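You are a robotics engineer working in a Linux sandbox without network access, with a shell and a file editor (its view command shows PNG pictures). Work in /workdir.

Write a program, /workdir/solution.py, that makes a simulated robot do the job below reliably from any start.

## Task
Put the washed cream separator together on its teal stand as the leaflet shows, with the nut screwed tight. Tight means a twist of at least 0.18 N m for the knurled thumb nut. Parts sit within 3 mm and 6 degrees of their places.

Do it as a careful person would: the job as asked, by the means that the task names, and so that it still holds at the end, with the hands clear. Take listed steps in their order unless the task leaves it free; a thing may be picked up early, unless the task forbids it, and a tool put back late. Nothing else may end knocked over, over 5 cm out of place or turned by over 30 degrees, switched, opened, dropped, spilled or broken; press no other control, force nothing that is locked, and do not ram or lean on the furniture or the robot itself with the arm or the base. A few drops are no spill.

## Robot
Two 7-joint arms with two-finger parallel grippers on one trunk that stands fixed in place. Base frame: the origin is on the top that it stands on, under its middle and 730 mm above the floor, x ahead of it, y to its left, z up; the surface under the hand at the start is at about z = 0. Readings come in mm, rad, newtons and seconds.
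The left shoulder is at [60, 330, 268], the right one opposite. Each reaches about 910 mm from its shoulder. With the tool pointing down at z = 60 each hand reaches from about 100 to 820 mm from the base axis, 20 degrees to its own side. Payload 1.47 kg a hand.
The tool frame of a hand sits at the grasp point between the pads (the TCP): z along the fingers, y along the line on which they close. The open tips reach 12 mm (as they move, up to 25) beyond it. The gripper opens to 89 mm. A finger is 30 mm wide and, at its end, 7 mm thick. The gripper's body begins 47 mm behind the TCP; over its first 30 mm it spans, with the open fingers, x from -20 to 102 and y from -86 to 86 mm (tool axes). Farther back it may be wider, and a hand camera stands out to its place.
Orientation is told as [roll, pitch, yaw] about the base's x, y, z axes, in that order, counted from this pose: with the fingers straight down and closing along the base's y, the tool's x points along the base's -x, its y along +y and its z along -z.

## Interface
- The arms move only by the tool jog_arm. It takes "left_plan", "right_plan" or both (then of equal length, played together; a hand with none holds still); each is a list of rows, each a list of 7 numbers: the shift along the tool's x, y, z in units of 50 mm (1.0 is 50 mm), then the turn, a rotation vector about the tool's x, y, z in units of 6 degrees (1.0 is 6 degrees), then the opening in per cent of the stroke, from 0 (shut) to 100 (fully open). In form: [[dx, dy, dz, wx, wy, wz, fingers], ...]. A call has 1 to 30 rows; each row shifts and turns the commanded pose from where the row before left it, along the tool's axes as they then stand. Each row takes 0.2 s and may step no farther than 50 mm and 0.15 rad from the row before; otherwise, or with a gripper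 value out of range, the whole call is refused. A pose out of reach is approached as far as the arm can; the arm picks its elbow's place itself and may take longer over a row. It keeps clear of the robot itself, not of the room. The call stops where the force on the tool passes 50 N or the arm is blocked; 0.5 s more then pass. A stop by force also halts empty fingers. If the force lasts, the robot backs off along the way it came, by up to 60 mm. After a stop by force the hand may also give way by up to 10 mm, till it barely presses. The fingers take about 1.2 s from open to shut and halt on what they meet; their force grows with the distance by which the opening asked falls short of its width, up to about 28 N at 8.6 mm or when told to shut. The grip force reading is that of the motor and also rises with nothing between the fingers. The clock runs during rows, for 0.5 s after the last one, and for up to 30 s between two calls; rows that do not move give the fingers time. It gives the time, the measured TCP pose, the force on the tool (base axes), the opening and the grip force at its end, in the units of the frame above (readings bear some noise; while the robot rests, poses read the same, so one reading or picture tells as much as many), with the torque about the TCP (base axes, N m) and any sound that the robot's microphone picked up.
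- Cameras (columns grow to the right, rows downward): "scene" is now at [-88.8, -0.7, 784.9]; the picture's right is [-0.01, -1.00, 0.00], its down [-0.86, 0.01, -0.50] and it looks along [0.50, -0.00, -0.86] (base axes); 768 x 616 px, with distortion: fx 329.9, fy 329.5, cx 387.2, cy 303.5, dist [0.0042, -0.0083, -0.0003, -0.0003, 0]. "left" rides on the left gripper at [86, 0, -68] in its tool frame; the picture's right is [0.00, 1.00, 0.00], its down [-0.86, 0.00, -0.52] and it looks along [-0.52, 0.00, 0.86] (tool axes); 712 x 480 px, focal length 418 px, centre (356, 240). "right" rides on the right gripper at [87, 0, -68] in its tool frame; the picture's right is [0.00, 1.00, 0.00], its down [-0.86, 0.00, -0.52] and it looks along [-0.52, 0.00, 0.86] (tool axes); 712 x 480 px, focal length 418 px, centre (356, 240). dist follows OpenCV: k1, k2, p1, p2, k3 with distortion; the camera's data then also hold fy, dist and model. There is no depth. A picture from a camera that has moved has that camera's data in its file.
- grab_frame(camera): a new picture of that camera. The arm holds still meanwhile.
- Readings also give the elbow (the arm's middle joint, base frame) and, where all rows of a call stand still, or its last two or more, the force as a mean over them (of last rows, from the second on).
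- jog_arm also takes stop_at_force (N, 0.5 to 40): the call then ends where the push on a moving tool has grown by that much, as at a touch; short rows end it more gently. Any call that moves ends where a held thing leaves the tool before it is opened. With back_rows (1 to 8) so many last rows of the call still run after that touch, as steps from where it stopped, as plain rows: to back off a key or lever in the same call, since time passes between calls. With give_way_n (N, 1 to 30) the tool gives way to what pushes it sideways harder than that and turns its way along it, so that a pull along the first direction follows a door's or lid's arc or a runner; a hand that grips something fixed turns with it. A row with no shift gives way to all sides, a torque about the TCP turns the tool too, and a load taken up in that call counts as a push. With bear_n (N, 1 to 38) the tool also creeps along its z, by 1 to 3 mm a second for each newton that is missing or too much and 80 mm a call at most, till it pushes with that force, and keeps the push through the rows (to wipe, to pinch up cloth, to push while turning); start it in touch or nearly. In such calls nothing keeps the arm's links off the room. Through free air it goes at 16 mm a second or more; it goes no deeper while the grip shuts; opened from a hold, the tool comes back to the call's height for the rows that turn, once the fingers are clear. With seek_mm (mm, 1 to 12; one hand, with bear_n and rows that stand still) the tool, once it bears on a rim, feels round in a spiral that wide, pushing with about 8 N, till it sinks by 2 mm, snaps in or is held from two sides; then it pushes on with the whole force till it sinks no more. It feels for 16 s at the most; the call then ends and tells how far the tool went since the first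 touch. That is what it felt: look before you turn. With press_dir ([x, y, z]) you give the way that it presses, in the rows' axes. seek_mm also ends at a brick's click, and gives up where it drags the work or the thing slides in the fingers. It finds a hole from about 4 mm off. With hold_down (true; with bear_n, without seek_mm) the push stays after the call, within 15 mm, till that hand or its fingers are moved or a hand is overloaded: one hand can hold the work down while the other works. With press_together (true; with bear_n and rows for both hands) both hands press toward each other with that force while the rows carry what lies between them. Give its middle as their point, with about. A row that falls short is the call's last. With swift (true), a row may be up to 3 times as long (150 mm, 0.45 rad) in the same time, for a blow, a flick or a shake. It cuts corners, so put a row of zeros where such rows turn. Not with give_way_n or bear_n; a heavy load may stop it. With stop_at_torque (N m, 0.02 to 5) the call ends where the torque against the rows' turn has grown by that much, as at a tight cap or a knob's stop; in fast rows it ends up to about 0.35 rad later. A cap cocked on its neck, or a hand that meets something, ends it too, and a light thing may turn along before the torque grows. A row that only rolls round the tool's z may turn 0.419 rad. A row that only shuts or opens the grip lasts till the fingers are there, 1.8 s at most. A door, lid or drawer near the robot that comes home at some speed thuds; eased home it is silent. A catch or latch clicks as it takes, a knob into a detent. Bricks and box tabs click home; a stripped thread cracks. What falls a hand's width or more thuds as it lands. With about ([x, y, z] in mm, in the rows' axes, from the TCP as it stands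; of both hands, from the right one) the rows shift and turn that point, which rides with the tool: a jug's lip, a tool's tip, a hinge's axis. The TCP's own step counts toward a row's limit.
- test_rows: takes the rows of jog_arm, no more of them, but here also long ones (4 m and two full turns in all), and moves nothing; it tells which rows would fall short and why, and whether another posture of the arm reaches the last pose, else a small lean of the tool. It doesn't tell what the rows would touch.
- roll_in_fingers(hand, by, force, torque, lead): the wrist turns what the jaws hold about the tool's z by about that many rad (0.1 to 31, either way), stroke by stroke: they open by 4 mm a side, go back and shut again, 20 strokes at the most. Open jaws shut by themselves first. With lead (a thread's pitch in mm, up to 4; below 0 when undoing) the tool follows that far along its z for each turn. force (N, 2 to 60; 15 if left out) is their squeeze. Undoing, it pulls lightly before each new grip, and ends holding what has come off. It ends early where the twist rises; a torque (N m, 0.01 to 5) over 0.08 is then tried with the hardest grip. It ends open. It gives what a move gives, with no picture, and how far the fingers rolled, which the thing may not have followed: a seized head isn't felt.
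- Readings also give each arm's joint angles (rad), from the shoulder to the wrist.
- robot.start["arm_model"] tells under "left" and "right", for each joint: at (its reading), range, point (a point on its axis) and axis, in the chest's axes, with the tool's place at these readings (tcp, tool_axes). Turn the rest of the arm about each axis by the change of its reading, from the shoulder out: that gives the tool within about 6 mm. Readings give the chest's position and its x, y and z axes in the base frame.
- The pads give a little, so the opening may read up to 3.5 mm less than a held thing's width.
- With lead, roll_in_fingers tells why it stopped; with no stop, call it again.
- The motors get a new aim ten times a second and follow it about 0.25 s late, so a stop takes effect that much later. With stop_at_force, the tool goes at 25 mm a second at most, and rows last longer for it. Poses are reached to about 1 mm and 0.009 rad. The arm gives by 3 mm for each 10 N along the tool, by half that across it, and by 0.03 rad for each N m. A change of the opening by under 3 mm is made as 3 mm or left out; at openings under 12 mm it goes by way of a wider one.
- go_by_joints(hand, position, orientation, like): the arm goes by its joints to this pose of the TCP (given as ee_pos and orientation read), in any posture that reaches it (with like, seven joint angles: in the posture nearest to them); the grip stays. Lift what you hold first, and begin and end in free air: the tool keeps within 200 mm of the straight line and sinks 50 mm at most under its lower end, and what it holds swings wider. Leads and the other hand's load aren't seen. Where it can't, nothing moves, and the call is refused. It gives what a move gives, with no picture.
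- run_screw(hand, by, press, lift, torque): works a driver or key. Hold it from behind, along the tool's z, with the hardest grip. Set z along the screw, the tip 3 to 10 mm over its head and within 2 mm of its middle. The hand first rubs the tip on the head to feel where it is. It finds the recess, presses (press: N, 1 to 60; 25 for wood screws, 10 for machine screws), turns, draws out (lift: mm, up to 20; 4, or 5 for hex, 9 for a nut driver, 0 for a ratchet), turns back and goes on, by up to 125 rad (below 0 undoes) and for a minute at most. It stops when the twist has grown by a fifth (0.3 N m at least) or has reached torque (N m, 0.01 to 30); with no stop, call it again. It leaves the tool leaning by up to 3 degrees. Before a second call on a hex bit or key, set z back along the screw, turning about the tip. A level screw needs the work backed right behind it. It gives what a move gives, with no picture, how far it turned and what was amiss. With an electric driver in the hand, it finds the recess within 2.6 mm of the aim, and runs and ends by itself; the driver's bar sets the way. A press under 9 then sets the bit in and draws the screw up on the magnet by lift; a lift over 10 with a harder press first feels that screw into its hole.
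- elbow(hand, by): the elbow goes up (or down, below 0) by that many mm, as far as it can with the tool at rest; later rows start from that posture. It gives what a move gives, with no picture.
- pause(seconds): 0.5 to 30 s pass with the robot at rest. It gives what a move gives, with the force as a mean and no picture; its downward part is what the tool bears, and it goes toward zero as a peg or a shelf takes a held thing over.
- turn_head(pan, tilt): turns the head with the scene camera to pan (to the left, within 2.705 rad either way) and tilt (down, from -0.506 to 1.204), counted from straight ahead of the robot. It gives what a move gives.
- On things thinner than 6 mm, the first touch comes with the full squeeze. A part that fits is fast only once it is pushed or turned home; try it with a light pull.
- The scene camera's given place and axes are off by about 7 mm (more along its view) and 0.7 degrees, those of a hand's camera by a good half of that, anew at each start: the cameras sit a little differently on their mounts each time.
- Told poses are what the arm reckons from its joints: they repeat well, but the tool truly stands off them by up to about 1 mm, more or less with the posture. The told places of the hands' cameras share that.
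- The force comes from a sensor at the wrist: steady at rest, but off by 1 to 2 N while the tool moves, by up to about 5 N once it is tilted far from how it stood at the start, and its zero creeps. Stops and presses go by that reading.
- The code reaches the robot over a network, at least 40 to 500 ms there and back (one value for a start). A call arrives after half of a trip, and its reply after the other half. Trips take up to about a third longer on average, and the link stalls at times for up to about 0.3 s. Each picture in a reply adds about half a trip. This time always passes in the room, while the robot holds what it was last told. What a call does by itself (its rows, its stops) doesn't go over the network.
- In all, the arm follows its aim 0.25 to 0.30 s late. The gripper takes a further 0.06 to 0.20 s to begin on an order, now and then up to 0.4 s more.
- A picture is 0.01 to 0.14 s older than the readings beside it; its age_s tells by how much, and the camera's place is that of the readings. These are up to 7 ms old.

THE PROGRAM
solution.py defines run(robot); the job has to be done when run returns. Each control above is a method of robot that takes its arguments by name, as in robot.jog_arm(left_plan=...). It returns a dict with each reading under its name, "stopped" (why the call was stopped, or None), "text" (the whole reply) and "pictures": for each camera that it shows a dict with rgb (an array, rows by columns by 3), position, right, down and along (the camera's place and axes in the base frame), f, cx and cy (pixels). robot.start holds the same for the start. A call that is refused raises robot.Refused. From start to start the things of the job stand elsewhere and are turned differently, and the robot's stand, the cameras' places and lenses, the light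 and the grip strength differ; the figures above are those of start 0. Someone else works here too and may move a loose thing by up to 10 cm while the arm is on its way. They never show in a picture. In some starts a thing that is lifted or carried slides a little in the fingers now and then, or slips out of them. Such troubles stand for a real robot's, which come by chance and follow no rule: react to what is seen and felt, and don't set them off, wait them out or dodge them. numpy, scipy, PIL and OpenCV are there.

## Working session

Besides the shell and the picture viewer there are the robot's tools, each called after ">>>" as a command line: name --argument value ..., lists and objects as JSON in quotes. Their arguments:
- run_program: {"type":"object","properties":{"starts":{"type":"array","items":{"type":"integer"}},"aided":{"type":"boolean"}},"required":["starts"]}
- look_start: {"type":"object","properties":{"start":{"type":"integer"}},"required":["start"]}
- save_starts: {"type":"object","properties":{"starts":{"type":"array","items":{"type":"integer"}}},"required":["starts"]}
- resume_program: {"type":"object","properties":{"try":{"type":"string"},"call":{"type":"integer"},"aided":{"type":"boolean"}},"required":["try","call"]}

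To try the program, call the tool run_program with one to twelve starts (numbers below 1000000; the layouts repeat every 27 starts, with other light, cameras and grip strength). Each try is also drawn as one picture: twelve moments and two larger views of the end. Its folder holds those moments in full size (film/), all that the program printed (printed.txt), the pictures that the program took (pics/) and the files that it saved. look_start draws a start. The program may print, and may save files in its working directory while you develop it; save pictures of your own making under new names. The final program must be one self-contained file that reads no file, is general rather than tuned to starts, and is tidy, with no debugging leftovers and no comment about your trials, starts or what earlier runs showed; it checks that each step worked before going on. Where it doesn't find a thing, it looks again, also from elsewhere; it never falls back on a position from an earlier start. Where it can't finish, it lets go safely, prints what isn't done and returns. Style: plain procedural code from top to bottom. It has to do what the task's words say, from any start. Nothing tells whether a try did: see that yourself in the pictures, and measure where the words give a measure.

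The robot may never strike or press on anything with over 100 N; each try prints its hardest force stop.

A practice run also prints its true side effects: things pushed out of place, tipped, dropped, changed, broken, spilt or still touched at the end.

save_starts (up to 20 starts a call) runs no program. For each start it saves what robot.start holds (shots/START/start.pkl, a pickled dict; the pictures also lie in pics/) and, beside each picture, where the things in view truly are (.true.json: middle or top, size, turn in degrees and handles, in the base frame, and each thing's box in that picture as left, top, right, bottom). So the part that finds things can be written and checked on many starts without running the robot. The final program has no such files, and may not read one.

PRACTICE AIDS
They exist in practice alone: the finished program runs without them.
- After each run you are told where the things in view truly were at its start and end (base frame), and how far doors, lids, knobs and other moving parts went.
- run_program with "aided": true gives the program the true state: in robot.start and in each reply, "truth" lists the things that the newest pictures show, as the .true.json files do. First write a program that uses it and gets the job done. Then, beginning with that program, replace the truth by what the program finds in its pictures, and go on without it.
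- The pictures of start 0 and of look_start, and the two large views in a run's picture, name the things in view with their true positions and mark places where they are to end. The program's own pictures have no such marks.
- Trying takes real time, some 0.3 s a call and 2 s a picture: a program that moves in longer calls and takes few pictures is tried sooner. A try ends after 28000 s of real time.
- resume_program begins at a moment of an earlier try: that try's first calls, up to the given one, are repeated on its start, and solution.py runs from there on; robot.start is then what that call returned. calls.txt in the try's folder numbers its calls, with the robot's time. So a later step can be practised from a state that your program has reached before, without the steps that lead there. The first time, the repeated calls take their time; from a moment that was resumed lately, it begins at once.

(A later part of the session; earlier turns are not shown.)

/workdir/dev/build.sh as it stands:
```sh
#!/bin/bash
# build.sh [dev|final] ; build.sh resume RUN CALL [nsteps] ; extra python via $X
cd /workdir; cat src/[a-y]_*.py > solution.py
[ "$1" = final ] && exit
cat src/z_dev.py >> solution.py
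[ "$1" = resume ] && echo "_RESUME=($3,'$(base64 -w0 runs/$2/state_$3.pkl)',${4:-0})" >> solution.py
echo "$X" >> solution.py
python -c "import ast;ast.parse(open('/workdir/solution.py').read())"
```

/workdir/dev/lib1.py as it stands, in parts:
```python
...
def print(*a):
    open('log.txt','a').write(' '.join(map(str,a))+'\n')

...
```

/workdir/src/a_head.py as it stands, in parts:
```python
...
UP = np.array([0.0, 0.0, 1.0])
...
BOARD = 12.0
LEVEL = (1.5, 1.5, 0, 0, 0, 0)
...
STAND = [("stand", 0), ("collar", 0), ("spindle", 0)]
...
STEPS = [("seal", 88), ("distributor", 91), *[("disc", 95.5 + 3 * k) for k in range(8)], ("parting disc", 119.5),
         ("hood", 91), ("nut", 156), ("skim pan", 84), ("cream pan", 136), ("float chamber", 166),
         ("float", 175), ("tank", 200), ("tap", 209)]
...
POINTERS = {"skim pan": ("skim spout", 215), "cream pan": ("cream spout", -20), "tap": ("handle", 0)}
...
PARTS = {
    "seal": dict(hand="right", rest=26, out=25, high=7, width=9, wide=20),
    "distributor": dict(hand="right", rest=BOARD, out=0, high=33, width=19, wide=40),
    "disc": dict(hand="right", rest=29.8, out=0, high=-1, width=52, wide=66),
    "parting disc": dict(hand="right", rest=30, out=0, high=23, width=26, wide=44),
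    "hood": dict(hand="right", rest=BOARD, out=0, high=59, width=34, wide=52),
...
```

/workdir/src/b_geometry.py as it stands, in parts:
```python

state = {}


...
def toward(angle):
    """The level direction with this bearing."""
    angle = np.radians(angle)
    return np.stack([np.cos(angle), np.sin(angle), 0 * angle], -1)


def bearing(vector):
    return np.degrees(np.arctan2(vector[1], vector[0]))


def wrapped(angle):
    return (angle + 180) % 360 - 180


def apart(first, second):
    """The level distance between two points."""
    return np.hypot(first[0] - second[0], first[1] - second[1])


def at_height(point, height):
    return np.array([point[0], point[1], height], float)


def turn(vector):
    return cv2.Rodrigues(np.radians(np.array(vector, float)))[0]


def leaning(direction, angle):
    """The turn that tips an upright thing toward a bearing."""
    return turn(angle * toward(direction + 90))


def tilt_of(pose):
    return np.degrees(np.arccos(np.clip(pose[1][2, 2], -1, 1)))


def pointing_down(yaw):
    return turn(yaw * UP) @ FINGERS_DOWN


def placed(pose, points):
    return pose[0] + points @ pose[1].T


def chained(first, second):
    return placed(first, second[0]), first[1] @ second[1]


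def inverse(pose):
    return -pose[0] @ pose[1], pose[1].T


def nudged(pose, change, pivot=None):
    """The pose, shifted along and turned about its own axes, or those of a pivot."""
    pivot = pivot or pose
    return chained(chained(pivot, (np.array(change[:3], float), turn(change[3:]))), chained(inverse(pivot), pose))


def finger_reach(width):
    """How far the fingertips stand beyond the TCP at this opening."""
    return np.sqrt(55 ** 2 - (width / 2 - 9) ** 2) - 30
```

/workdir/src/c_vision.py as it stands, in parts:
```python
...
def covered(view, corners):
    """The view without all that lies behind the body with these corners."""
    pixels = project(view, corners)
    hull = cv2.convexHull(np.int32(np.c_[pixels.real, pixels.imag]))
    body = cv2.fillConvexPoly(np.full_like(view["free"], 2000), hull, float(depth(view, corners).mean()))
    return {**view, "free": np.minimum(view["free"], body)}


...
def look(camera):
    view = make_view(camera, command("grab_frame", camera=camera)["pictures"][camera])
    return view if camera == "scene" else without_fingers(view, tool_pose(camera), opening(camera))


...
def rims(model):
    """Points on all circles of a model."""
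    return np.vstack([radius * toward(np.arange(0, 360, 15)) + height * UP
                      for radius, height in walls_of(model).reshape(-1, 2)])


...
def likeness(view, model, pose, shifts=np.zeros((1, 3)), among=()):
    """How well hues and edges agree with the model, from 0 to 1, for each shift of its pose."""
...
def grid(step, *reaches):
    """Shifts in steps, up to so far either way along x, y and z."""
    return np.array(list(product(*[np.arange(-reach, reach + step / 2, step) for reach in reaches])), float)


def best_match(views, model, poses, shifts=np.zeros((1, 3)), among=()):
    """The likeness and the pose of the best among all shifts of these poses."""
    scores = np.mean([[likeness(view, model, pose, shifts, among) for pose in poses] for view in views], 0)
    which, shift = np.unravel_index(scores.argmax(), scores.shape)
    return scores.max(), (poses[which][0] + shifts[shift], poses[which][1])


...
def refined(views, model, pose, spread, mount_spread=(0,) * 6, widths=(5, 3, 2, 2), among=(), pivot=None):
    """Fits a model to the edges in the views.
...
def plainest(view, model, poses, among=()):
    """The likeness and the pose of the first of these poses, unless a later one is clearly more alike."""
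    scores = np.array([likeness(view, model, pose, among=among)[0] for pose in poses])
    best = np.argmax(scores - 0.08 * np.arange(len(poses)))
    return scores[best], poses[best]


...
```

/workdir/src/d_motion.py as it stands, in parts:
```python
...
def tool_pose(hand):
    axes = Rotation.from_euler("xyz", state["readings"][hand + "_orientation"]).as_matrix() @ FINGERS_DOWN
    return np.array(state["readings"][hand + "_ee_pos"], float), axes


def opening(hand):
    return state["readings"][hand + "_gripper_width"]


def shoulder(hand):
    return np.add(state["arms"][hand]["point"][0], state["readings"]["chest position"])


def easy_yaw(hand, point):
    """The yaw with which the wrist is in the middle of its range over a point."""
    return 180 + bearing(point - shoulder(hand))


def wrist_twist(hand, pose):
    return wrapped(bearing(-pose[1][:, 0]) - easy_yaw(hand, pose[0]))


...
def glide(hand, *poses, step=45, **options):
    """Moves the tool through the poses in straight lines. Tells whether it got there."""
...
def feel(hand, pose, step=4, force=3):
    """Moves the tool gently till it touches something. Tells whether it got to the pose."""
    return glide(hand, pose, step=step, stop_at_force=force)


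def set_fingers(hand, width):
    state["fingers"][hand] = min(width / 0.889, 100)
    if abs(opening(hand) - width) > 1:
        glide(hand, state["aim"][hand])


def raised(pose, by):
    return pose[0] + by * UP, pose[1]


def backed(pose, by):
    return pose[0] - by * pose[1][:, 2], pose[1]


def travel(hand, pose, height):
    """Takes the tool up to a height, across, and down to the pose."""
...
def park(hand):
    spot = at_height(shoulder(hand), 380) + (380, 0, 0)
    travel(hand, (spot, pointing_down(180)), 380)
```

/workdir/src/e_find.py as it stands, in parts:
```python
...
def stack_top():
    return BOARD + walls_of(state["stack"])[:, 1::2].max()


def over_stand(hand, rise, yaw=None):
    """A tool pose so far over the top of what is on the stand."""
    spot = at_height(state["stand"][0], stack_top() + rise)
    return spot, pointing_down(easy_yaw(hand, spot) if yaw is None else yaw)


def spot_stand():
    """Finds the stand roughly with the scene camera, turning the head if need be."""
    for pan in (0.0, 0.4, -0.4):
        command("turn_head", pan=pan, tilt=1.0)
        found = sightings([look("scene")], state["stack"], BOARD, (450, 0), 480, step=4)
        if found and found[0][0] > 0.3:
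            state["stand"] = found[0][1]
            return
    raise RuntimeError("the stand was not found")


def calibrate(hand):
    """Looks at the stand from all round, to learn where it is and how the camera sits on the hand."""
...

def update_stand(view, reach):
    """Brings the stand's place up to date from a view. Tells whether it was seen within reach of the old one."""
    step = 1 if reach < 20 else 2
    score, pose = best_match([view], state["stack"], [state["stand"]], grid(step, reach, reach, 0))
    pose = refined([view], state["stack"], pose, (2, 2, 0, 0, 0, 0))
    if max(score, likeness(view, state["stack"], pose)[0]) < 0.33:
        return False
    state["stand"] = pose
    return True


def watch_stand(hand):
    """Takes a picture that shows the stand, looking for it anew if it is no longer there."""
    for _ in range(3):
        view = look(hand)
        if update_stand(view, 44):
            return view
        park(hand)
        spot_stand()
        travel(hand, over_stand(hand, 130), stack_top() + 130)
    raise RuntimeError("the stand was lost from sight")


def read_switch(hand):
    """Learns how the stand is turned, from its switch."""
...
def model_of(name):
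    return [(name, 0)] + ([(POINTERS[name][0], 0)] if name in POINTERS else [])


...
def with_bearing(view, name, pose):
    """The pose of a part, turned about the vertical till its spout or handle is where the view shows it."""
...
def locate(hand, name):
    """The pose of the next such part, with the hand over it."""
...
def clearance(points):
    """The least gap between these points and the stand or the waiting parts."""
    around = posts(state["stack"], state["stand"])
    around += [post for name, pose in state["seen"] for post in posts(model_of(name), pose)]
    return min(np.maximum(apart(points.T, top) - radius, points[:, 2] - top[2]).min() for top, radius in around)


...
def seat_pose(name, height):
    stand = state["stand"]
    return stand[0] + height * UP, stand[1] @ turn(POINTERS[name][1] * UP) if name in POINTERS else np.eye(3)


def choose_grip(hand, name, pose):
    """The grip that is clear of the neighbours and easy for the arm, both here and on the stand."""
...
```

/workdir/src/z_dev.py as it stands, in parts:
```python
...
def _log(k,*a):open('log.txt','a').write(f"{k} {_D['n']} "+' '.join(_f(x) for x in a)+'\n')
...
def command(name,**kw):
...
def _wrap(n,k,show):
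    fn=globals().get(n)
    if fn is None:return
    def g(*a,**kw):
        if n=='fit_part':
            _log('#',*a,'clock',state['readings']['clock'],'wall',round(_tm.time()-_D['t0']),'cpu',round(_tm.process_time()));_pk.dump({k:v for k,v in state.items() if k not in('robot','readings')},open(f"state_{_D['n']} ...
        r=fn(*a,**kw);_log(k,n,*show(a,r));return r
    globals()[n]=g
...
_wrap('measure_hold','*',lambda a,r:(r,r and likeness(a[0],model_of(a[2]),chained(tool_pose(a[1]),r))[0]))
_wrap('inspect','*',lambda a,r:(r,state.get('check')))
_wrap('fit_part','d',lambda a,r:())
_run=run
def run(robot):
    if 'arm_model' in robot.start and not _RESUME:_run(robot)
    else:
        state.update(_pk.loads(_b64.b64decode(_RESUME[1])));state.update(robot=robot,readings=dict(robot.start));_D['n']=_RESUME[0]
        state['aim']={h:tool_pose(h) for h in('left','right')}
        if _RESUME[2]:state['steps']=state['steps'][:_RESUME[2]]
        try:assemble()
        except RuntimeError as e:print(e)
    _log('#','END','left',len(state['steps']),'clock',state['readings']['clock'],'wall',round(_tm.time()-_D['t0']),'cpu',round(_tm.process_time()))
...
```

```bash
cd /workdir; cp dev/src_bak1/a_head.py src/a_head.py
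cat > src/f_steps.py <<'E'


# ---------------------------------------------------------------- taking parts

def holds(hand, name):
    return state["fingers"][hand] == 0 and abs(opening(hand) - PARTS[name]["width"]) < 4


def check_hold(hand, name):
    if not holds(hand, name):
        raise RuntimeError(f"the {name} is not in the fingers")


def take_hold(hand, name, pose):
    """Closes the fingers on a part. Gives its pose in the tool's frame."""
    grip = choose_grip(hand, name, pose)
    set_fingers(hand, PARTS[name]["wide"])
    if abs(wrist_twist(hand, grip) - wrist_twist(hand, state["aim"][hand])) > 40:
        travel(hand, backed(grip, 60), stack_top() + 45)
    glide(hand, backed(grip, 60), step=20)
    if name == "seal":
        feel(hand, backed(grip, 4))
        feel(hand, backed(grip, -4), step=1, force=2)
        glide(hand, raised(state["aim"][hand], -0.7))
    elif not feel(hand, grip):
        glide(hand, backed(state["aim"][hand], 1.5))
    if np.linalg.norm(tool_pose(hand)[0] - grip[0]) > 4:
        raise RuntimeError(f"the fingers met something on the way to the {name}")
    set_fingers(hand, 0)
    check_hold(hand, name)
    hold = chained(inverse(tool_pose(hand)), pose)
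    hold[0][1] = chained(inverse(grip), pose)[0][1]
    return hold


def let_go(hand, name):
    set_fingers(hand, max(opening(hand), PARTS[name]["width"]) + (5 if name == "float" else 9))
    glide(hand, raised(state["aim"][hand], 25), step=8)


def unpeg_seal(hand, pose):
    """Lifts the seal off its peg with a touch of both fingers and lays it on the board. Gives its pose there."""
    crosses = [(pose[0], turn(angle * UP)) for angle in range(0, 90, 2)]
    cross = best_match([look(hand)], [("cross", 0)], crosses, among=[("peg", 0), ("seal", 0)])[1]
    ring = 30 * toward(np.arange(0, 360, 20)) + at_height(pose[0], BOARD)
    yaw = max(bearing(cross[1][:, 0]) + np.arange(45, 360, 90),
              key=lambda way: min(clearance(ring + 65 * toward(way)), 5)
              - 0.05 * apart(pose[0] + 65 * toward(way), shoulder(hand)))
    axes = pointing_down(yaw if abs(wrapped(yaw - easy_yaw(hand, pose[0]))) < 130 else yaw + 180)
    way = [(at_height(pose[0] + out * toward(yaw), level), axes)
           for out, level in ((0, 35), (0, 47), (32, 50), (65, 48), (65, 35))]
    set_fingers(hand, 68)
    travel(hand, raised(way[0], 60), 130)
    if not feel(hand, way[0]):
        raise RuntimeError("the fingers met something on the way to the seal")
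    set_fingers(hand, 57.7)
    glide(hand, *way[1:])
    set_fingers(hand, 68)
    glide(hand, raised(way[-1], 75))
    view = look(hand)
    score, flat = best_match([view], [("seal", 0)], [(at_height(way[-1][0], BOARD), np.eye(3))], grid(1, 25, 25, 0))
    if score < 0.5:
        raise RuntimeError("the seal did not land flat on the board")
    return refined([view], [("seal", 0)], flat, LEVEL)


def fetch(hand, name):
    """Finds a waiting part and takes it up. Gives its pose in the tool's frame."""
    pose = locate(hand, name)
    if name == "seal" and pose[0][2] > BOARD + 5:
        pose = unpeg_seal(hand, pose)
    hold = take_hold(hand, name, pose)
    spot, axes = state["taken at"] = state["aim"][hand]
    glide(hand, (spot + 32 * pose[1][:, 2], axes), step=6)
    check_hold(hand, name)
    return hold


def put_back(hand, name):
    """Frees the hand. A part that is still in it goes back to where it was taken."""
    if holds(hand, name):
        travel(hand, raised(state["taken at"], 45), stack_top() + PARTS[name]["high"] + 45)
        feel(hand, state["taken at"])
    let_go(hand, name)


# ---------------------------------------------------------------- putting parts on

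def measure_hold(view, hand, name, hold):
    """The pose of the held part in the tool's frame; it may have swung or slid between the pads."""
    tool, body = tool_pose(hand), [(name, 0)]
    pads, gripped = backed(tool, 7 - finger_reach(opening(hand))), chained(tool, hold)
    angles = np.arange(-12, 12, 0.3) if name == "tap" else np.arange(-21, 22, 1.5)
    swings = [nudged(gripped, (0, 0, 0, 0, angle, 0), pads) for angle in angles]
    if name == "tap":
        pose = best_match([view], [("tip", 0)], swings, grid(0.5, 0, 1, 0) @ tool[1].T, among=body)[1]
        return chained(inverse(tool), refined([view], body, pose, (0, 0.3, 0, 0.5, 2, 0), pivot=pads))
    slid = best_match([view], body, swings, (grid(0.8, 8, 0, 4.8) + 4.8 * UP) @ tool[1].T)[1]
    spread, widths = ((1, 1, 0.5, 1, 1, 0), (16, 12, 8)) if name == "tank" else ((0.5, 0.3, 0.2, 0.3, 0.6, 0), ())
    poses = [refined([view], body, guess, spread, widths=(*widths, 6, 4, 3, 2), pivot=pads)
             for guess in (gripped, slid)]
    return chained(inverse(tool), with_bearing(view, name, plainest(view, body, poses)[1]))


def tank_socket(view):
    """The seat of the tap in the tank, as the tank stands in this view."""
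    tank = best_match([view], state["stack"][-1:], [state["stand"]], grid(1, 6, 6, 0))[1]
    spot, axes = seat_pose("tap", dict(STEPS)["tap"])
    return at_height(refined([view], state["stack"][-1:], tank, LEVEL)[0], spot[2]), axes


def bring_over(hand, name, height, hold):
    """Carries a part to just over its place and lines it up. Gives the tool pose that would seat it."""
    rise = 36 if name == "tap" else stack_top() - BOARD - height + 12
    seated = chained(seat_pose(name, height), inverse(hold))
    travel(hand, raised(seated, rise), stack_top() + 25 + seated[0][2] - BOARD - height)
    check_hold(hand, name)
    view = look(hand)
    hold = measure_hold(view, hand, name, hold)
    view = covered(view, placed(chained(tool_pose(hand), hold), 1.05 * rims([(name, 0)])))
    update_stand(view, 8, SLACK[hand])
    seated = chained(tank_socket(view) if name == "tap" else seat_pose(name, height), inverse(hold))
    glide(hand, raised(seated, rise - 4))
    return seated


def lower(hand, name, height, seated):
    """Lowers a part till it bears, feeling for the way in if it catches. Tells whether it got down.

    A disc slides down the last bit by itself. The tap is set against the side of its socket to which
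    the handle would tip it.
    """
    stop = max(109 - height, 9) if name == "disc" else 2.5
    if not feel(hand, raised(seated, stop), step=3) and tool_pose(hand)[0][2] > seated[0][2] + stop + 3:
        glide(hand, *[state["aim"][hand]] * 3, bear_n=4, seek_mm=3)
        state["aim"][hand] = tool_pose(hand)
        seated = at_height(tool_pose(hand)[0], seated[0][2]), seated[1]
        feel(hand, raised(seated, stop), step=3)
    if name == "tap":
        side = seat_pose(name, height)[1][:, 0]
        for shift in TAPWAY:
            feel(hand, (seated[0] + stop * UP + shift * side, seated[1]), step=1)
        seated = seated[0] + shift * side, seated[1]
    bears = name == "disc" or not feel(hand, raised(seated, -6), step=1, force=2)
    return bears and tool_pose(hand)[0][2] < seated[0][2] + stop + 6


def put_on(hand, name, height, hold):
    down = lower(hand, name, height, bring_over(hand, name, height, hold)) or not holds(hand, name)
    if down:
        let_go(hand, name)
    return down


def put_seal_on(hand, name, height, hold):
    """Threads the seal over the spindle aslant, so that the held side lands first, beside the step."""
    side = easy_yaw(hand, state["stand"][0]) - 80
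    axes = leaning(side, 28) @ pointing_down(side + 90)
    offset = (height + 1) * UP + 27.8 * toward(side) - axes @ (hold[0][0], -2.4, 24)
    travel(hand, raised((state["stand"][0] + offset, axes), 105), stack_top() + 70)
    check_hold(hand, name)
    if not update_stand(look(hand), 8, slack=2):
        return False
    seated = state["stand"][0] + offset, axes
    feel(hand, raised(seated, 10), force=2)
    if feel(hand, raised(seated, -4), step=1.5, force=2) or tool_pose(hand)[0][2] > seated[0][2] + 10:
        return False
    glide(hand, raised(state["aim"][hand], 1.5))
    set_fingers(hand, 15)
    glide(hand, backed(state["aim"][hand], 30), step=6)
    return True


def screw_nut_on(hand, name, height, hold):
    """Starts the nut on its thread in one grip and tries it with a pull, then runs it down and tightens it."""
    yaw = easy_yaw(hand, state["stand"][0]) + 155
    seated = chained(seat_pose(name, height), inverse(hold))
    seated = bring_over(hand, name, height, nudged(hold, (0, 0, 0, 0, 0, bearing(-seated[1][:, 0]) - yaw)))
    if feel(hand, raised(seated, 6), step=1.5):
        return False
    for _ in range(2):
        command("jog_arm", **{hand + "_plan": [[0, 0, 0, 0, 0, 1.25, 0]] * 21}, bear_n=5)
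    state["aim"][hand] = tool_pose(hand)
    if feel(hand, raised(tool_pose(hand), 5), step=1, force=2.5):
        return False
    for _ in range(10):
        reply = command("roll_in_fingers", hand=hand, by=12, force=30, torque=0.25, lead=2)
        state["aim"][hand], state["fingers"][hand] = tool_pose(hand), opening(hand) / 0.889
        if "torque asked" in reply["text"]:
            let_go(hand, name)
            return True
    raise LookupError("the nut did not get tight")


# ---------------------------------------------------------------- checking and correcting

def inspect(hand, name, height):
    """Looks at a part on the stand. Gives its pose, or None if it is not there."""
    body, seat = [(name, 0)], seat_pose(name, height)
    top = max(stack_top(), placed(seat, rims(body))[:, 2].max())
    twist, easy = wrist_twist(hand, state["aim"][hand]), easy_yaw(hand, seat[0])
    if name in POINTERS:
        twist = min(wrapped(bearing(seat[1][:, 0]) - easy + np.array((-75, 75) if name == "tap" else (150, 210))),
                    key=abs)
    spot, axes = over_stand(hand, top - stack_top() + 45, easy + twist)
    travel(hand, (spot + 45 * axes[:, 0], axes), top + 45)
    set_fingers(hand, 89)
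    view, below = look(hand), [(shape, foot - height) for shape, foot in state["stack"]]
    if name == "tap":
        socket = tank_socket(view)
        leanings = [nudged(socket, (0, 0, 0, 0, lean, yaw)) for lean in range(-2, 9) for yaw in range(-15, 16, 5)]
        score, pose = best_match([view], model_of(name), leanings, grid(0.5, 2, 2, 0), among=below)
        pose = refined([view], model_of(name), pose, (1, 1, 0, 0.5, 3, 3), among=below)
        pose = socket[0] + (1 - tilt_of(pose) / 3.2) * socket[1][:, 0], pose[1]
    else:
        update_stand(view, 5, SLACK[hand], among=[(name, height)])
        seat = seat_pose(name, height)
        down = best_match([view], body, [seat], grid(1, 6, 6, 0), among=below)[1]
        caught = best_match([view], body, [raised(seat, 12)], grid(1, 5, 5, 10), among=below)[1]
        score, pose = plainest(view, body, [refined([view], body, down, LEVEL, among=below),
                                            refined([view], body, caught, (1, 1, 1, 3, 3, 0), among=below)], below)
        pose = with_bearing(view, name, pose)
    state["check"] = score
    return pose if score > 0.35 else None


def sits_right(name, height, pose):
    offset = chained(inverse(seat_pose(name, height)), pose)
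    angle = np.degrees(Rotation.from_matrix(offset[1]).magnitude())
    return np.linalg.norm(offset[0]) < (1.8 if PARTS[name]["hand"] == "left" else 3.5) and angle < 4


def reseat(hand, name, height, pose):
    """Grips a part that sits badly, eases it up, straightens it and lowers it again."""
    if name in ("seal", "nut"):
        raise LookupError(f"the {name} does not sit right")
    seated = chained(seat_pose(name, height), inverse(take_hold(hand, name, pose)))
    feel(hand, (at_height(seated[0], max(tool_pose(hand)[0][2], seated[0][2]) + 3), seated[1]), step=1, force=5)
    lower(hand, name, height, seated)
    let_go(hand, name)


# ---------------------------------------------------------------- the job

def install(hand, name, height):
    """Fetches a part and puts it on, looking at the stand anew whenever it does not go on."""
    put = {"seal": put_seal_on, "nut": screw_nut_on}.get(name, put_on)
    hold = fetch(hand, name)
    for _ in range(3):
        if put(hand, name, height, hold):
            return
        spot, axes = over_stand(hand, PARTS[name]["high"] + 70)
        travel(hand, (spot + 80 * axes[:, 0], axes), spot[2])
        watch_stand(hand, slack=3)
    raise RuntimeError(f"the {name} did not go on")


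def fit_part(hand, name, height):
    """Does one step of the leaflet, and goes on with it till the part is seen to sit right."""
    pose = None
    for _ in range(7):
        try:
            if pose:
                reseat(hand, name, height, pose)
            else:
                install(hand, name, height)
        except RuntimeError as mishap:
            print(f"Trying again: {mishap}.")
            put_back(hand, name)
            if not pose:
                continue
        pose = inspect(hand, name, height)
        if pose and sits_right(name, height, pose):
            return
    raise LookupError(f"the {name} could not be made to sit right")


def assemble():
    while state["steps"]:
        name, height = state["steps"][0]
        hand = PARTS[name]["hand"]
        if not state["mount"][hand].any():
            park("left")
            park("right")
            if hand == "right":
                spot_stand()
            calibrate(hand)
            if hand == "left":
                read_switch(hand)
        fit_part(hand, name, height)
        state["stack"].append(state["steps"].pop(0))


def run(robot):
    state.update(robot=robot, readings=dict(robot.start), arms=robot.start["arm_model"], seen=[],
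                 stack=list(STAND), steps=list(STEPS), fingers={"left": 100, "right": 100},
                 mount={camera: np.zeros(6) for camera in ("left", "right", "scene")})
    state["aim"] = {hand: tool_pose(hand) for hand in ("left", "right")}
    try:
        assemble()
        print("The separator is together and the nut is tight.")
    except (LookupError, robot.Refused) as trouble:
        names = [name for name, _ in state["steps"]]
        print(f"Stopped: {trouble}. Not done: {', '.join(names)}.")
        put_back(PARTS[names[0]]["hand"], names[0])
    for hand in ("left", "right"):
        park(hand)
E
python - <<'E'
p='/workdir/src/e_find.py';s=open(p).read()
s=s.replace("RuntimeError","LookupError")
old=s[s.index('def update_stand'):s.index('        park(hand)\n        spot_stand')]
new='''def update_stand(view, reach, slack, among=()):
    """Tells whether a view shows the stand within reach of its known place, and notes a change beyond the slack."""
    shifts = grid(1 if reach < 20 else 2, reach, reach, 0)
    score, pose = best_match([view], state["stack"], [state["stand"]], shifts, among)
    pose = refined([view], state["stack"], pose, LEVEL, among=among)
    seen = max(score, likeness(view, state["stack"], pose, among=among)[0]) > 0.3
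    if seen and apart(pose[0], state["stand"][0]) > slack:
        state["stand"] = pose
    return seen


def watch_stand(hand, slack=0):
    """Takes a picture that shows the stand, looking for it anew if it is no longer there."""
    for _ in range(3):
        view = look(hand)
        if update_stand(view, 44, slack):
            return view
'''
s=s.replace(old,new)
open(p,'w').write(s)
p='/workdir/src/a_head.py';s=open(p).read()
s=s.replace("\nstate = {}",'''# The bowl's parts follow the spindle as each picture shows it; the loose upper parts keep to one axis.
SLACK = {"right": 0, "left": 2.5}
TAPWAY = (-2.2, 1.3)

state = {}''')
open(p,'w').write(s)
p='/workdir/src/z_dev.py';s=open(p).read()
s=s.replace("_wrap('inspect','*',lambda a,r:(r,state.get('check')))","_wrap('inspect','*',lambda a,r:(r and chained(inverse(seat_pose(*a[1:])),r),state.get('check')))")
s=s.replace("'pick',","'take_hold',").replace("_log('#',*a,","_log('#',*a[1:],").replace("except RuntimeError","except LookupError")
s=s.replace("_wrap('fit_part'","for _n in('reseat','put_back'):_wrap(_n,'!',lambda a,r:())\n_wrap('fit_part'")
open(p,'w').write(s)
E
for s in 4 12; do ls runs/036_start$s/state_4*; grep -c REFUSED runs/036_start$s/log.txt; tail -1 runs/036_start$s/calls.txt | cut -c1-100; done
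X='
def assemble():
    h,n,z="left","tap",209
    install(h,n,z);p=inspect(h,n,z)
    global TAPWAY
    for TAPWAY in[(-2.2,1.3)]*3+[(-2.5,2.2)]*3:
        reseat(h,n,z,p);p=inspect(h,n,z)
    command("pause",seconds=30);inspect(h,n,z)
' dev/build.sh resume 036_start12 420
```

```text
runs/036_start4/state_414.pkl
runs/036_start4/state_433.pkl
0
456 939.4 s go_by_joints
runs/036_start12/state_401.pkl
runs/036_start12/state_420.pkl
0
444 994.5 s go_by_joints
```

```bash
cd /workdir && ls && ls src dev && wc -l src/* && cat dev/build.sh
```

```text
dev
pics
runs
shots
solution.py
src
start0
dev:
a.png
arm.py
b.png
build.sh
c.png
cal005.pkl
e.py
fv.pkl
geo.py
insp.py
last.sh
layouts.py
leaf.pkl
leaf.py
lib0.py
lib1.py
lp.py
m0.png
m1.png
m2.png
measure.py
mont.py
o.png
src_bak1
sum.py
t.py
t1.py
tri.py
v.py

src:
a_head.py
b_geometry.py
c_vision.py
d_motion.py
e_find.py
f_steps.py
z_dev.py
   84 src/a_head.py
   71 src/b_geometry.py
  255 src/c_vision.py
  109 src/d_motion.py
  232 src/e_find.py
  307 src/f_steps.py
   62 src/z_dev.py
 1120 total
#!/bin/bash
# build.sh [dev|final] ; build.sh resume RUN CALL [nsteps] ; extra python via $X
cd /workdir; cat src/[a-y]_*.py > solution.py
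[ "$1" = final ] && exit
cat src/z_dev.py >> solution.py
[ "$1" = resume ] && echo "_RESUME=($3,'$(base64 -w0 runs/$2/state_$3.pkl)',${4:-0})" >> solution.py
echo "$X" >> solution.py
python -c "import ast;ast.parse(open('/workdir/solution.py').read())"
```

```bash
cd /workdir && cat src/f_steps.py
```

```text
# ---------------------------------------------------------------- taking parts

def holds(hand, name):
    return state["fingers"][hand] == 0 and abs(opening(hand) - PARTS[name]["width"]) < 4


def check_hold(hand, name):
    if not holds(hand, name):
        raise RuntimeError(f"the {name} is not in the fingers")


def take_hold(hand, name, pose):
    """Closes the fingers on a part. Gives its pose in the tool's frame."""
    grip = choose_grip(hand, name, pose)
    set_fingers(hand, PARTS[name]["wide"])
    if abs(wrist_twist(hand, grip) - wrist_twist(hand, state["aim"][hand])) > 40:
        travel(hand, backed(grip, 60), stack_top() + 45)
    glide(hand, backed(grip, 60), step=20)
    if name == "seal":
        feel(hand, backed(grip, 4))
        feel(hand, backed(grip, -4), step=1, force=2)
        glide(hand, raised(state["aim"][hand], -0.7))
    elif not feel(hand, grip):
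        glide(hand, backed(state["aim"][hand], 1.5))
    if np.linalg.norm(tool_pose(hand)[0] - grip[0]) > 4:
        raise RuntimeError(f"the fingers met something on the way to the {name}")
    set_fingers(hand, 0)
    check_hold(hand, name)
    hold = chained(inverse(tool_pose(hand)), pose)
    hold[0][1] = chained(inverse(grip), pose)[0][1]
    return hold


def let_go(hand, name):
    set_fingers(hand, max(opening(hand), PARTS[name]["width"]) + (5 if name == "float" else 9))
    glide(hand, raised(state["aim"][hand], 25), step=8)


def unpeg_seal(hand, pose):
    """Lifts the seal off its peg with a touch of both fingers and lays it on the board. Gives its pose there."""
    crosses = [(pose[0], turn(angle * UP)) for angle in range(0, 90, 2)]
    cross = best_match([look(hand)], [("cross", 0)], crosses, among=[("peg", 0), ("seal", 0)])[1]
    ring = 30 * toward(np.arange(0, 360, 20)) + at_height(pose[0], BOARD)
    yaw = max(bearing(cross[1][:, 0]) + np.arange(45, 360, 90),
              key=lambda way: min(clearance(ring + 65 * toward(way)), 5)
              - 0.05 * apart(pose[0] + 65 * toward(way), shoulder(hand)))
    axes = pointing_down(yaw if abs(wrapped(yaw - easy_yaw(hand, pose[0]))) < 130 else yaw + 180)
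    way = [(at_height(pose[0] + out * toward(yaw), level), axes)
           for out, level in ((0, 35), (0, 47), (32, 50), (65, 48), (65, 35))]
    set_fingers(hand, 68)
    travel(hand, raised(way[0], 60), 130)
    if not feel(hand, way[0]):
        raise RuntimeError("the fingers met something on the way to the seal")
    set_fingers(hand, 57.7)
    glide(hand, *way[1:])
    set_fingers(hand, 68)
    glide(hand, raised(way[-1], 75))
    view = look(hand)
    score, flat = best_match([view], [("seal", 0)], [(at_height(way[-1][0], BOARD), np.eye(3))], grid(1, 25, 25, 0))
    if score < 0.5:
        raise RuntimeError("the seal did not land flat on the board")
    return refined([view], [("seal", 0)], flat, LEVEL)


def fetch(hand, name):
    """Finds a waiting part and takes it up. Gives its pose in the tool's frame."""
    pose = locate(hand, name)
    if name == "seal" and pose[0][2] > BOARD + 5:
        pose = unpeg_seal(hand, pose)
    hold = take_hold(hand, name, pose)
    spot, axes = state["taken at"] = state["aim"][hand]
    glide(hand, (spot + 32 * pose[1][:, 2], axes), step=6)
    check_hold(hand, name)
    return hold


def put_back(hand, name):
    """Frees the hand. A part that is still in it goes back to where it was taken."""
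    if holds(hand, name):
        travel(hand, raised(state["taken at"], 45), stack_top() + PARTS[name]["high"] + 45)
        feel(hand, state["taken at"])
    let_go(hand, name)


# ---------------------------------------------------------------- putting parts on

def measure_hold(view, hand, name, hold):
    """The pose of the held part in the tool's frame; it may have swung or slid between the pads."""
    tool, body = tool_pose(hand), [(name, 0)]
    pads, gripped = backed(tool, 7 - finger_reach(opening(hand))), chained(tool, hold)
    angles = np.arange(-12, 12, 0.3) if name == "tap" else np.arange(-21, 22, 1.5)
    swings = [nudged(gripped, (0, 0, 0, 0, angle, 0), pads) for angle in angles]
    if name == "tap":
        pose = best_match([view], [("tip", 0)], swings, grid(0.5, 0, 1, 0) @ tool[1].T, among=body)[1]
        return chained(inverse(tool), refined([view], body, pose, (0, 0.3, 0, 0.5, 2, 0), pivot=pads))
    slid = best_match([view], body, swings, (grid(0.8, 8, 0, 4.8) + 4.8 * UP) @ tool[1].T)[1]
    spread, widths = ((1, 1, 0.5, 1, 1, 0), (16, 12, 8)) if name == "tank" else ((0.5, 0.3, 0.2, 0.3, 0.6, 0), ())
    poses = [refined([view], body, guess, spread, widths=(*widths, 6, 4, 3, 2), pivot=pads)
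             for guess in (gripped, slid)]
    return chained(inverse(tool), with_bearing(view, name, plainest(view, body, poses)[1]))


def tank_socket(view):
    """The seat of the tap in the tank, as the tank stands in this view."""
    tank = best_match([view], state["stack"][-1:], [state["stand"]], grid(1, 6, 6, 0))[1]
    spot, axes = seat_pose("tap", dict(STEPS)["tap"])
    return at_height(refined([view], state["stack"][-1:], tank, LEVEL)[0], spot[2]), axes


def bring_over(hand, name, height, hold):
    """Carries a part to just over its place and lines it up. Gives the tool pose that would seat it."""
    rise = 36 if name == "tap" else stack_top() - BOARD - height + 12
    seated = chained(seat_pose(name, height), inverse(hold))
    travel(hand, raised(seated, rise), stack_top() + 25 + seated[0][2] - BOARD - height)
    check_hold(hand, name)
    view = look(hand)
    hold = measure_hold(view, hand, name, hold)
    view = covered(view, placed(chained(tool_pose(hand), hold), 1.05 * rims([(name, 0)])))
    update_stand(view, 8, SLACK[hand])
    seated = chained(tank_socket(view) if name == "tap" else seat_pose(name, height), inverse(hold))
    glide(hand, raised(seated, rise - 4))
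    return seated


def lower(hand, name, height, seated):
    """Lowers a part till it bears, feeling for the way in if it catches. Tells whether it got down.

    A disc slides down the last bit by itself. The tap is set against the side of its socket to which
    the handle would tip it.
    """
    stop = max(109 - height, 9) if name == "disc" else 2.5
    if not feel(hand, raised(seated, stop), step=3) and tool_pose(hand)[0][2] > seated[0][2] + stop + 3:
        glide(hand, *[state["aim"][hand]] * 3, bear_n=4, seek_mm=3)
        state["aim"][hand] = tool_pose(hand)
        seated = at_height(tool_pose(hand)[0], seated[0][2]), seated[1]
        feel(hand, raised(seated, stop), step=3)
    if name == "tap":
        side = seat_pose(name, height)[1][:, 0]
        for shift in TAPWAY:
            feel(hand, (seated[0] + stop * UP + shift * side, seated[1]), step=1)
        seated = seated[0] + shift * side, seated[1]
    bears = name == "disc" or not feel(hand, raised(seated, -6), step=1, force=2)
    return bears and tool_pose(hand)[0][2] < seated[0][2] + stop + 6


def put_on(hand, name, height, hold):
    down = lower(hand, name, height, bring_over(hand, name, height, hold)) or not holds(hand, name)
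    if down:
        let_go(hand, name)
    return down


def put_seal_on(hand, name, height, hold):
    """Threads the seal over the spindle aslant, so that the held side lands first, beside the step."""
    side = easy_yaw(hand, state["stand"][0]) - 80
    axes = leaning(side, 28) @ pointing_down(side + 90)
    offset = (height + 1) * UP + 27.8 * toward(side) - axes @ (hold[0][0], -2.4, 24)
    travel(hand, raised((state["stand"][0] + offset, axes), 105), stack_top() + 70)
    check_hold(hand, name)
    if not update_stand(look(hand), 8, slack=2):
        return False
    seated = state["stand"][0] + offset, axes
    feel(hand, raised(seated, 10), force=2)
    if feel(hand, raised(seated, -4), step=1.5, force=2) or tool_pose(hand)[0][2] > seated[0][2] + 10:
        return False
    glide(hand, raised(state["aim"][hand], 1.5))
    set_fingers(hand, 15)
    glide(hand, backed(state["aim"][hand], 30), step=6)
    return True


def screw_nut_on(hand, name, height, hold):
    """Starts the nut on its thread in one grip and tries it with a pull, then runs it down and tightens it."""
    yaw = easy_yaw(hand, state["stand"][0]) + 155
    seated = chained(seat_pose(name, height), inverse(hold))
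    seated = bring_over(hand, name, height, nudged(hold, (0, 0, 0, 0, 0, bearing(-seated[1][:, 0]) - yaw)))
    if feel(hand, raised(seated, 6), step=1.5):
        return False
    for _ in range(2):
        command("jog_arm", **{hand + "_plan": [[0, 0, 0, 0, 0, 1.25, 0]] * 21}, bear_n=5)
    state["aim"][hand] = tool_pose(hand)
    if feel(hand, raised(tool_pose(hand), 5), step=1, force=2.5):
        return False
    for _ in range(10):
        reply = command("roll_in_fingers", hand=hand, by=12, force=30, torque=0.25, lead=2)
        state["aim"][hand], state["fingers"][hand] = tool_pose(hand), opening(hand) / 0.889
        if "torque asked" in reply["text"]:
            let_go(hand, name)
            return True
    raise LookupError("the nut did not get tight")


# ---------------------------------------------------------------- checking and correcting

def inspect(hand, name, height):
    """Looks at a part on the stand. Gives its pose, or None if it is not there."""
    body, seat = [(name, 0)], seat_pose(name, height)
    top = max(stack_top(), placed(seat, rims(body))[:, 2].max())
    twist, easy = wrist_twist(hand, state["aim"][hand]), easy_yaw(hand, seat[0])
    if name in POINTERS:
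        twist = min(wrapped(bearing(seat[1][:, 0]) - easy + np.array((-75, 75) if name == "tap" else (150, 210))),
                    key=abs)
    spot, axes = over_stand(hand, top - stack_top() + 45, easy + twist)
    travel(hand, (spot + 45 * axes[:, 0], axes), top + 45)
    set_fingers(hand, 89)
    view, below = look(hand), [(shape, foot - height) for shape, foot in state["stack"]]
    if name == "tap":
        socket = tank_socket(view)
        leanings = [nudged(socket, (0, 0, 0, 0, lean, yaw)) for lean in range(-2, 9) for yaw in range(-15, 16, 5)]
        score, pose = best_match([view], model_of(name), leanings, grid(0.5, 2, 2, 0), among=below)
        pose = refined([view], model_of(name), pose, (1, 1, 0, 0.5, 3, 3), among=below)
        pose = socket[0] + (1 - tilt_of(pose) / 3.2) * socket[1][:, 0], pose[1]
    else:
        update_stand(view, 5, SLACK[hand], among=[(name, height)])
        seat = seat_pose(name, height)
        down = best_match([view], body, [seat], grid(1, 6, 6, 0), among=below)[1]
        caught = best_match([view], body, [raised(seat, 12)], grid(1, 5, 5, 10), among=below)[1]
        score, pose = plainest(view, body, [refined([view], body, down, LEVEL, among=below),
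                                            refined([view], body, caught, (1, 1, 1, 3, 3, 0), among=below)], below)
        pose = with_bearing(view, name, pose)
    state["check"] = score
    return pose if score > 0.35 else None


def sits_right(name, height, pose):
    offset = chained(inverse(seat_pose(name, height)), pose)
    angle = np.degrees(Rotation.from_matrix(offset[1]).magnitude())
    return np.linalg.norm(offset[0]) < (1.8 if PARTS[name]["hand"] == "left" else 3.5) and angle < 4


def reseat(hand, name, height, pose):
    """Grips a part that sits badly, eases it up, straightens it and lowers it again."""
    if name in ("seal", "nut"):
        raise LookupError(f"the {name} does not sit right")
    seated = chained(seat_pose(name, height), inverse(take_hold(hand, name, pose)))
    feel(hand, (at_height(seated[0], max(tool_pose(hand)[0][2], seated[0][2]) + 3), seated[1]), step=1, force=5)
    lower(hand, name, height, seated)
    let_go(hand, name)


# ---------------------------------------------------------------- the job

def install(hand, name, height):
    """Fetches a part and puts it on, looking at the stand anew whenever it does not go on."""
    put = {"seal": put_seal_on, "nut": screw_nut_on}.get(name, put_on)
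    hold = fetch(hand, name)
    for _ in range(3):
        if put(hand, name, height, hold):
            return
        spot, axes = over_stand(hand, PARTS[name]["high"] + 70)
        travel(hand, (spot + 80 * axes[:, 0], axes), spot[2])
        watch_stand(hand, slack=3)
    raise RuntimeError(f"the {name} did not go on")


def fit_part(hand, name, height):
    """Does one step of the leaflet, and goes on with it till the part is seen to sit right."""
    pose = None
    for _ in range(7):
        try:
            if pose:
                reseat(hand, name, height, pose)
            else:
                install(hand, name, height)
        except RuntimeError as mishap:
            print(f"Trying again: {mishap}.")
            put_back(hand, name)
            if not pose:
                continue
        pose = inspect(hand, name, height)
        if pose and sits_right(name, height, pose):
            return
    raise LookupError(f"the {name} could not be made to sit right")


def assemble():
    while state["steps"]:
        name, height = state["steps"][0]
        hand = PARTS[name]["hand"]
        if not state["mount"][hand].any():
            park("left")
            park("right")
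            if hand == "right":
                spot_stand()
            calibrate(hand)
            if hand == "left":
                read_switch(hand)
        fit_part(hand, name, height)
        state["stack"].append(state["steps"].pop(0))


def run(robot):
    state.update(robot=robot, readings=dict(robot.start), arms=robot.start["arm_model"], seen=[],
                 stack=list(STAND), steps=list(STEPS), fingers={"left": 100, "right": 100},
                 mount={camera: np.zeros(6) for camera in ("left", "right", "scene")})
    state["aim"] = {hand: tool_pose(hand) for hand in ("left", "right")}
    try:
        assemble()
        print("The separator is together and the nut is tight.")
    except (LookupError, robot.Refused) as trouble:
        names = [name for name, _ in state["steps"]]
        print(f"Stopped: {trouble}. Not done: {', '.join(names)}.")
        put_back(PARTS[names[0]]["hand"], names[0])
    for hand in ("left", "right"):
        park(hand)
```

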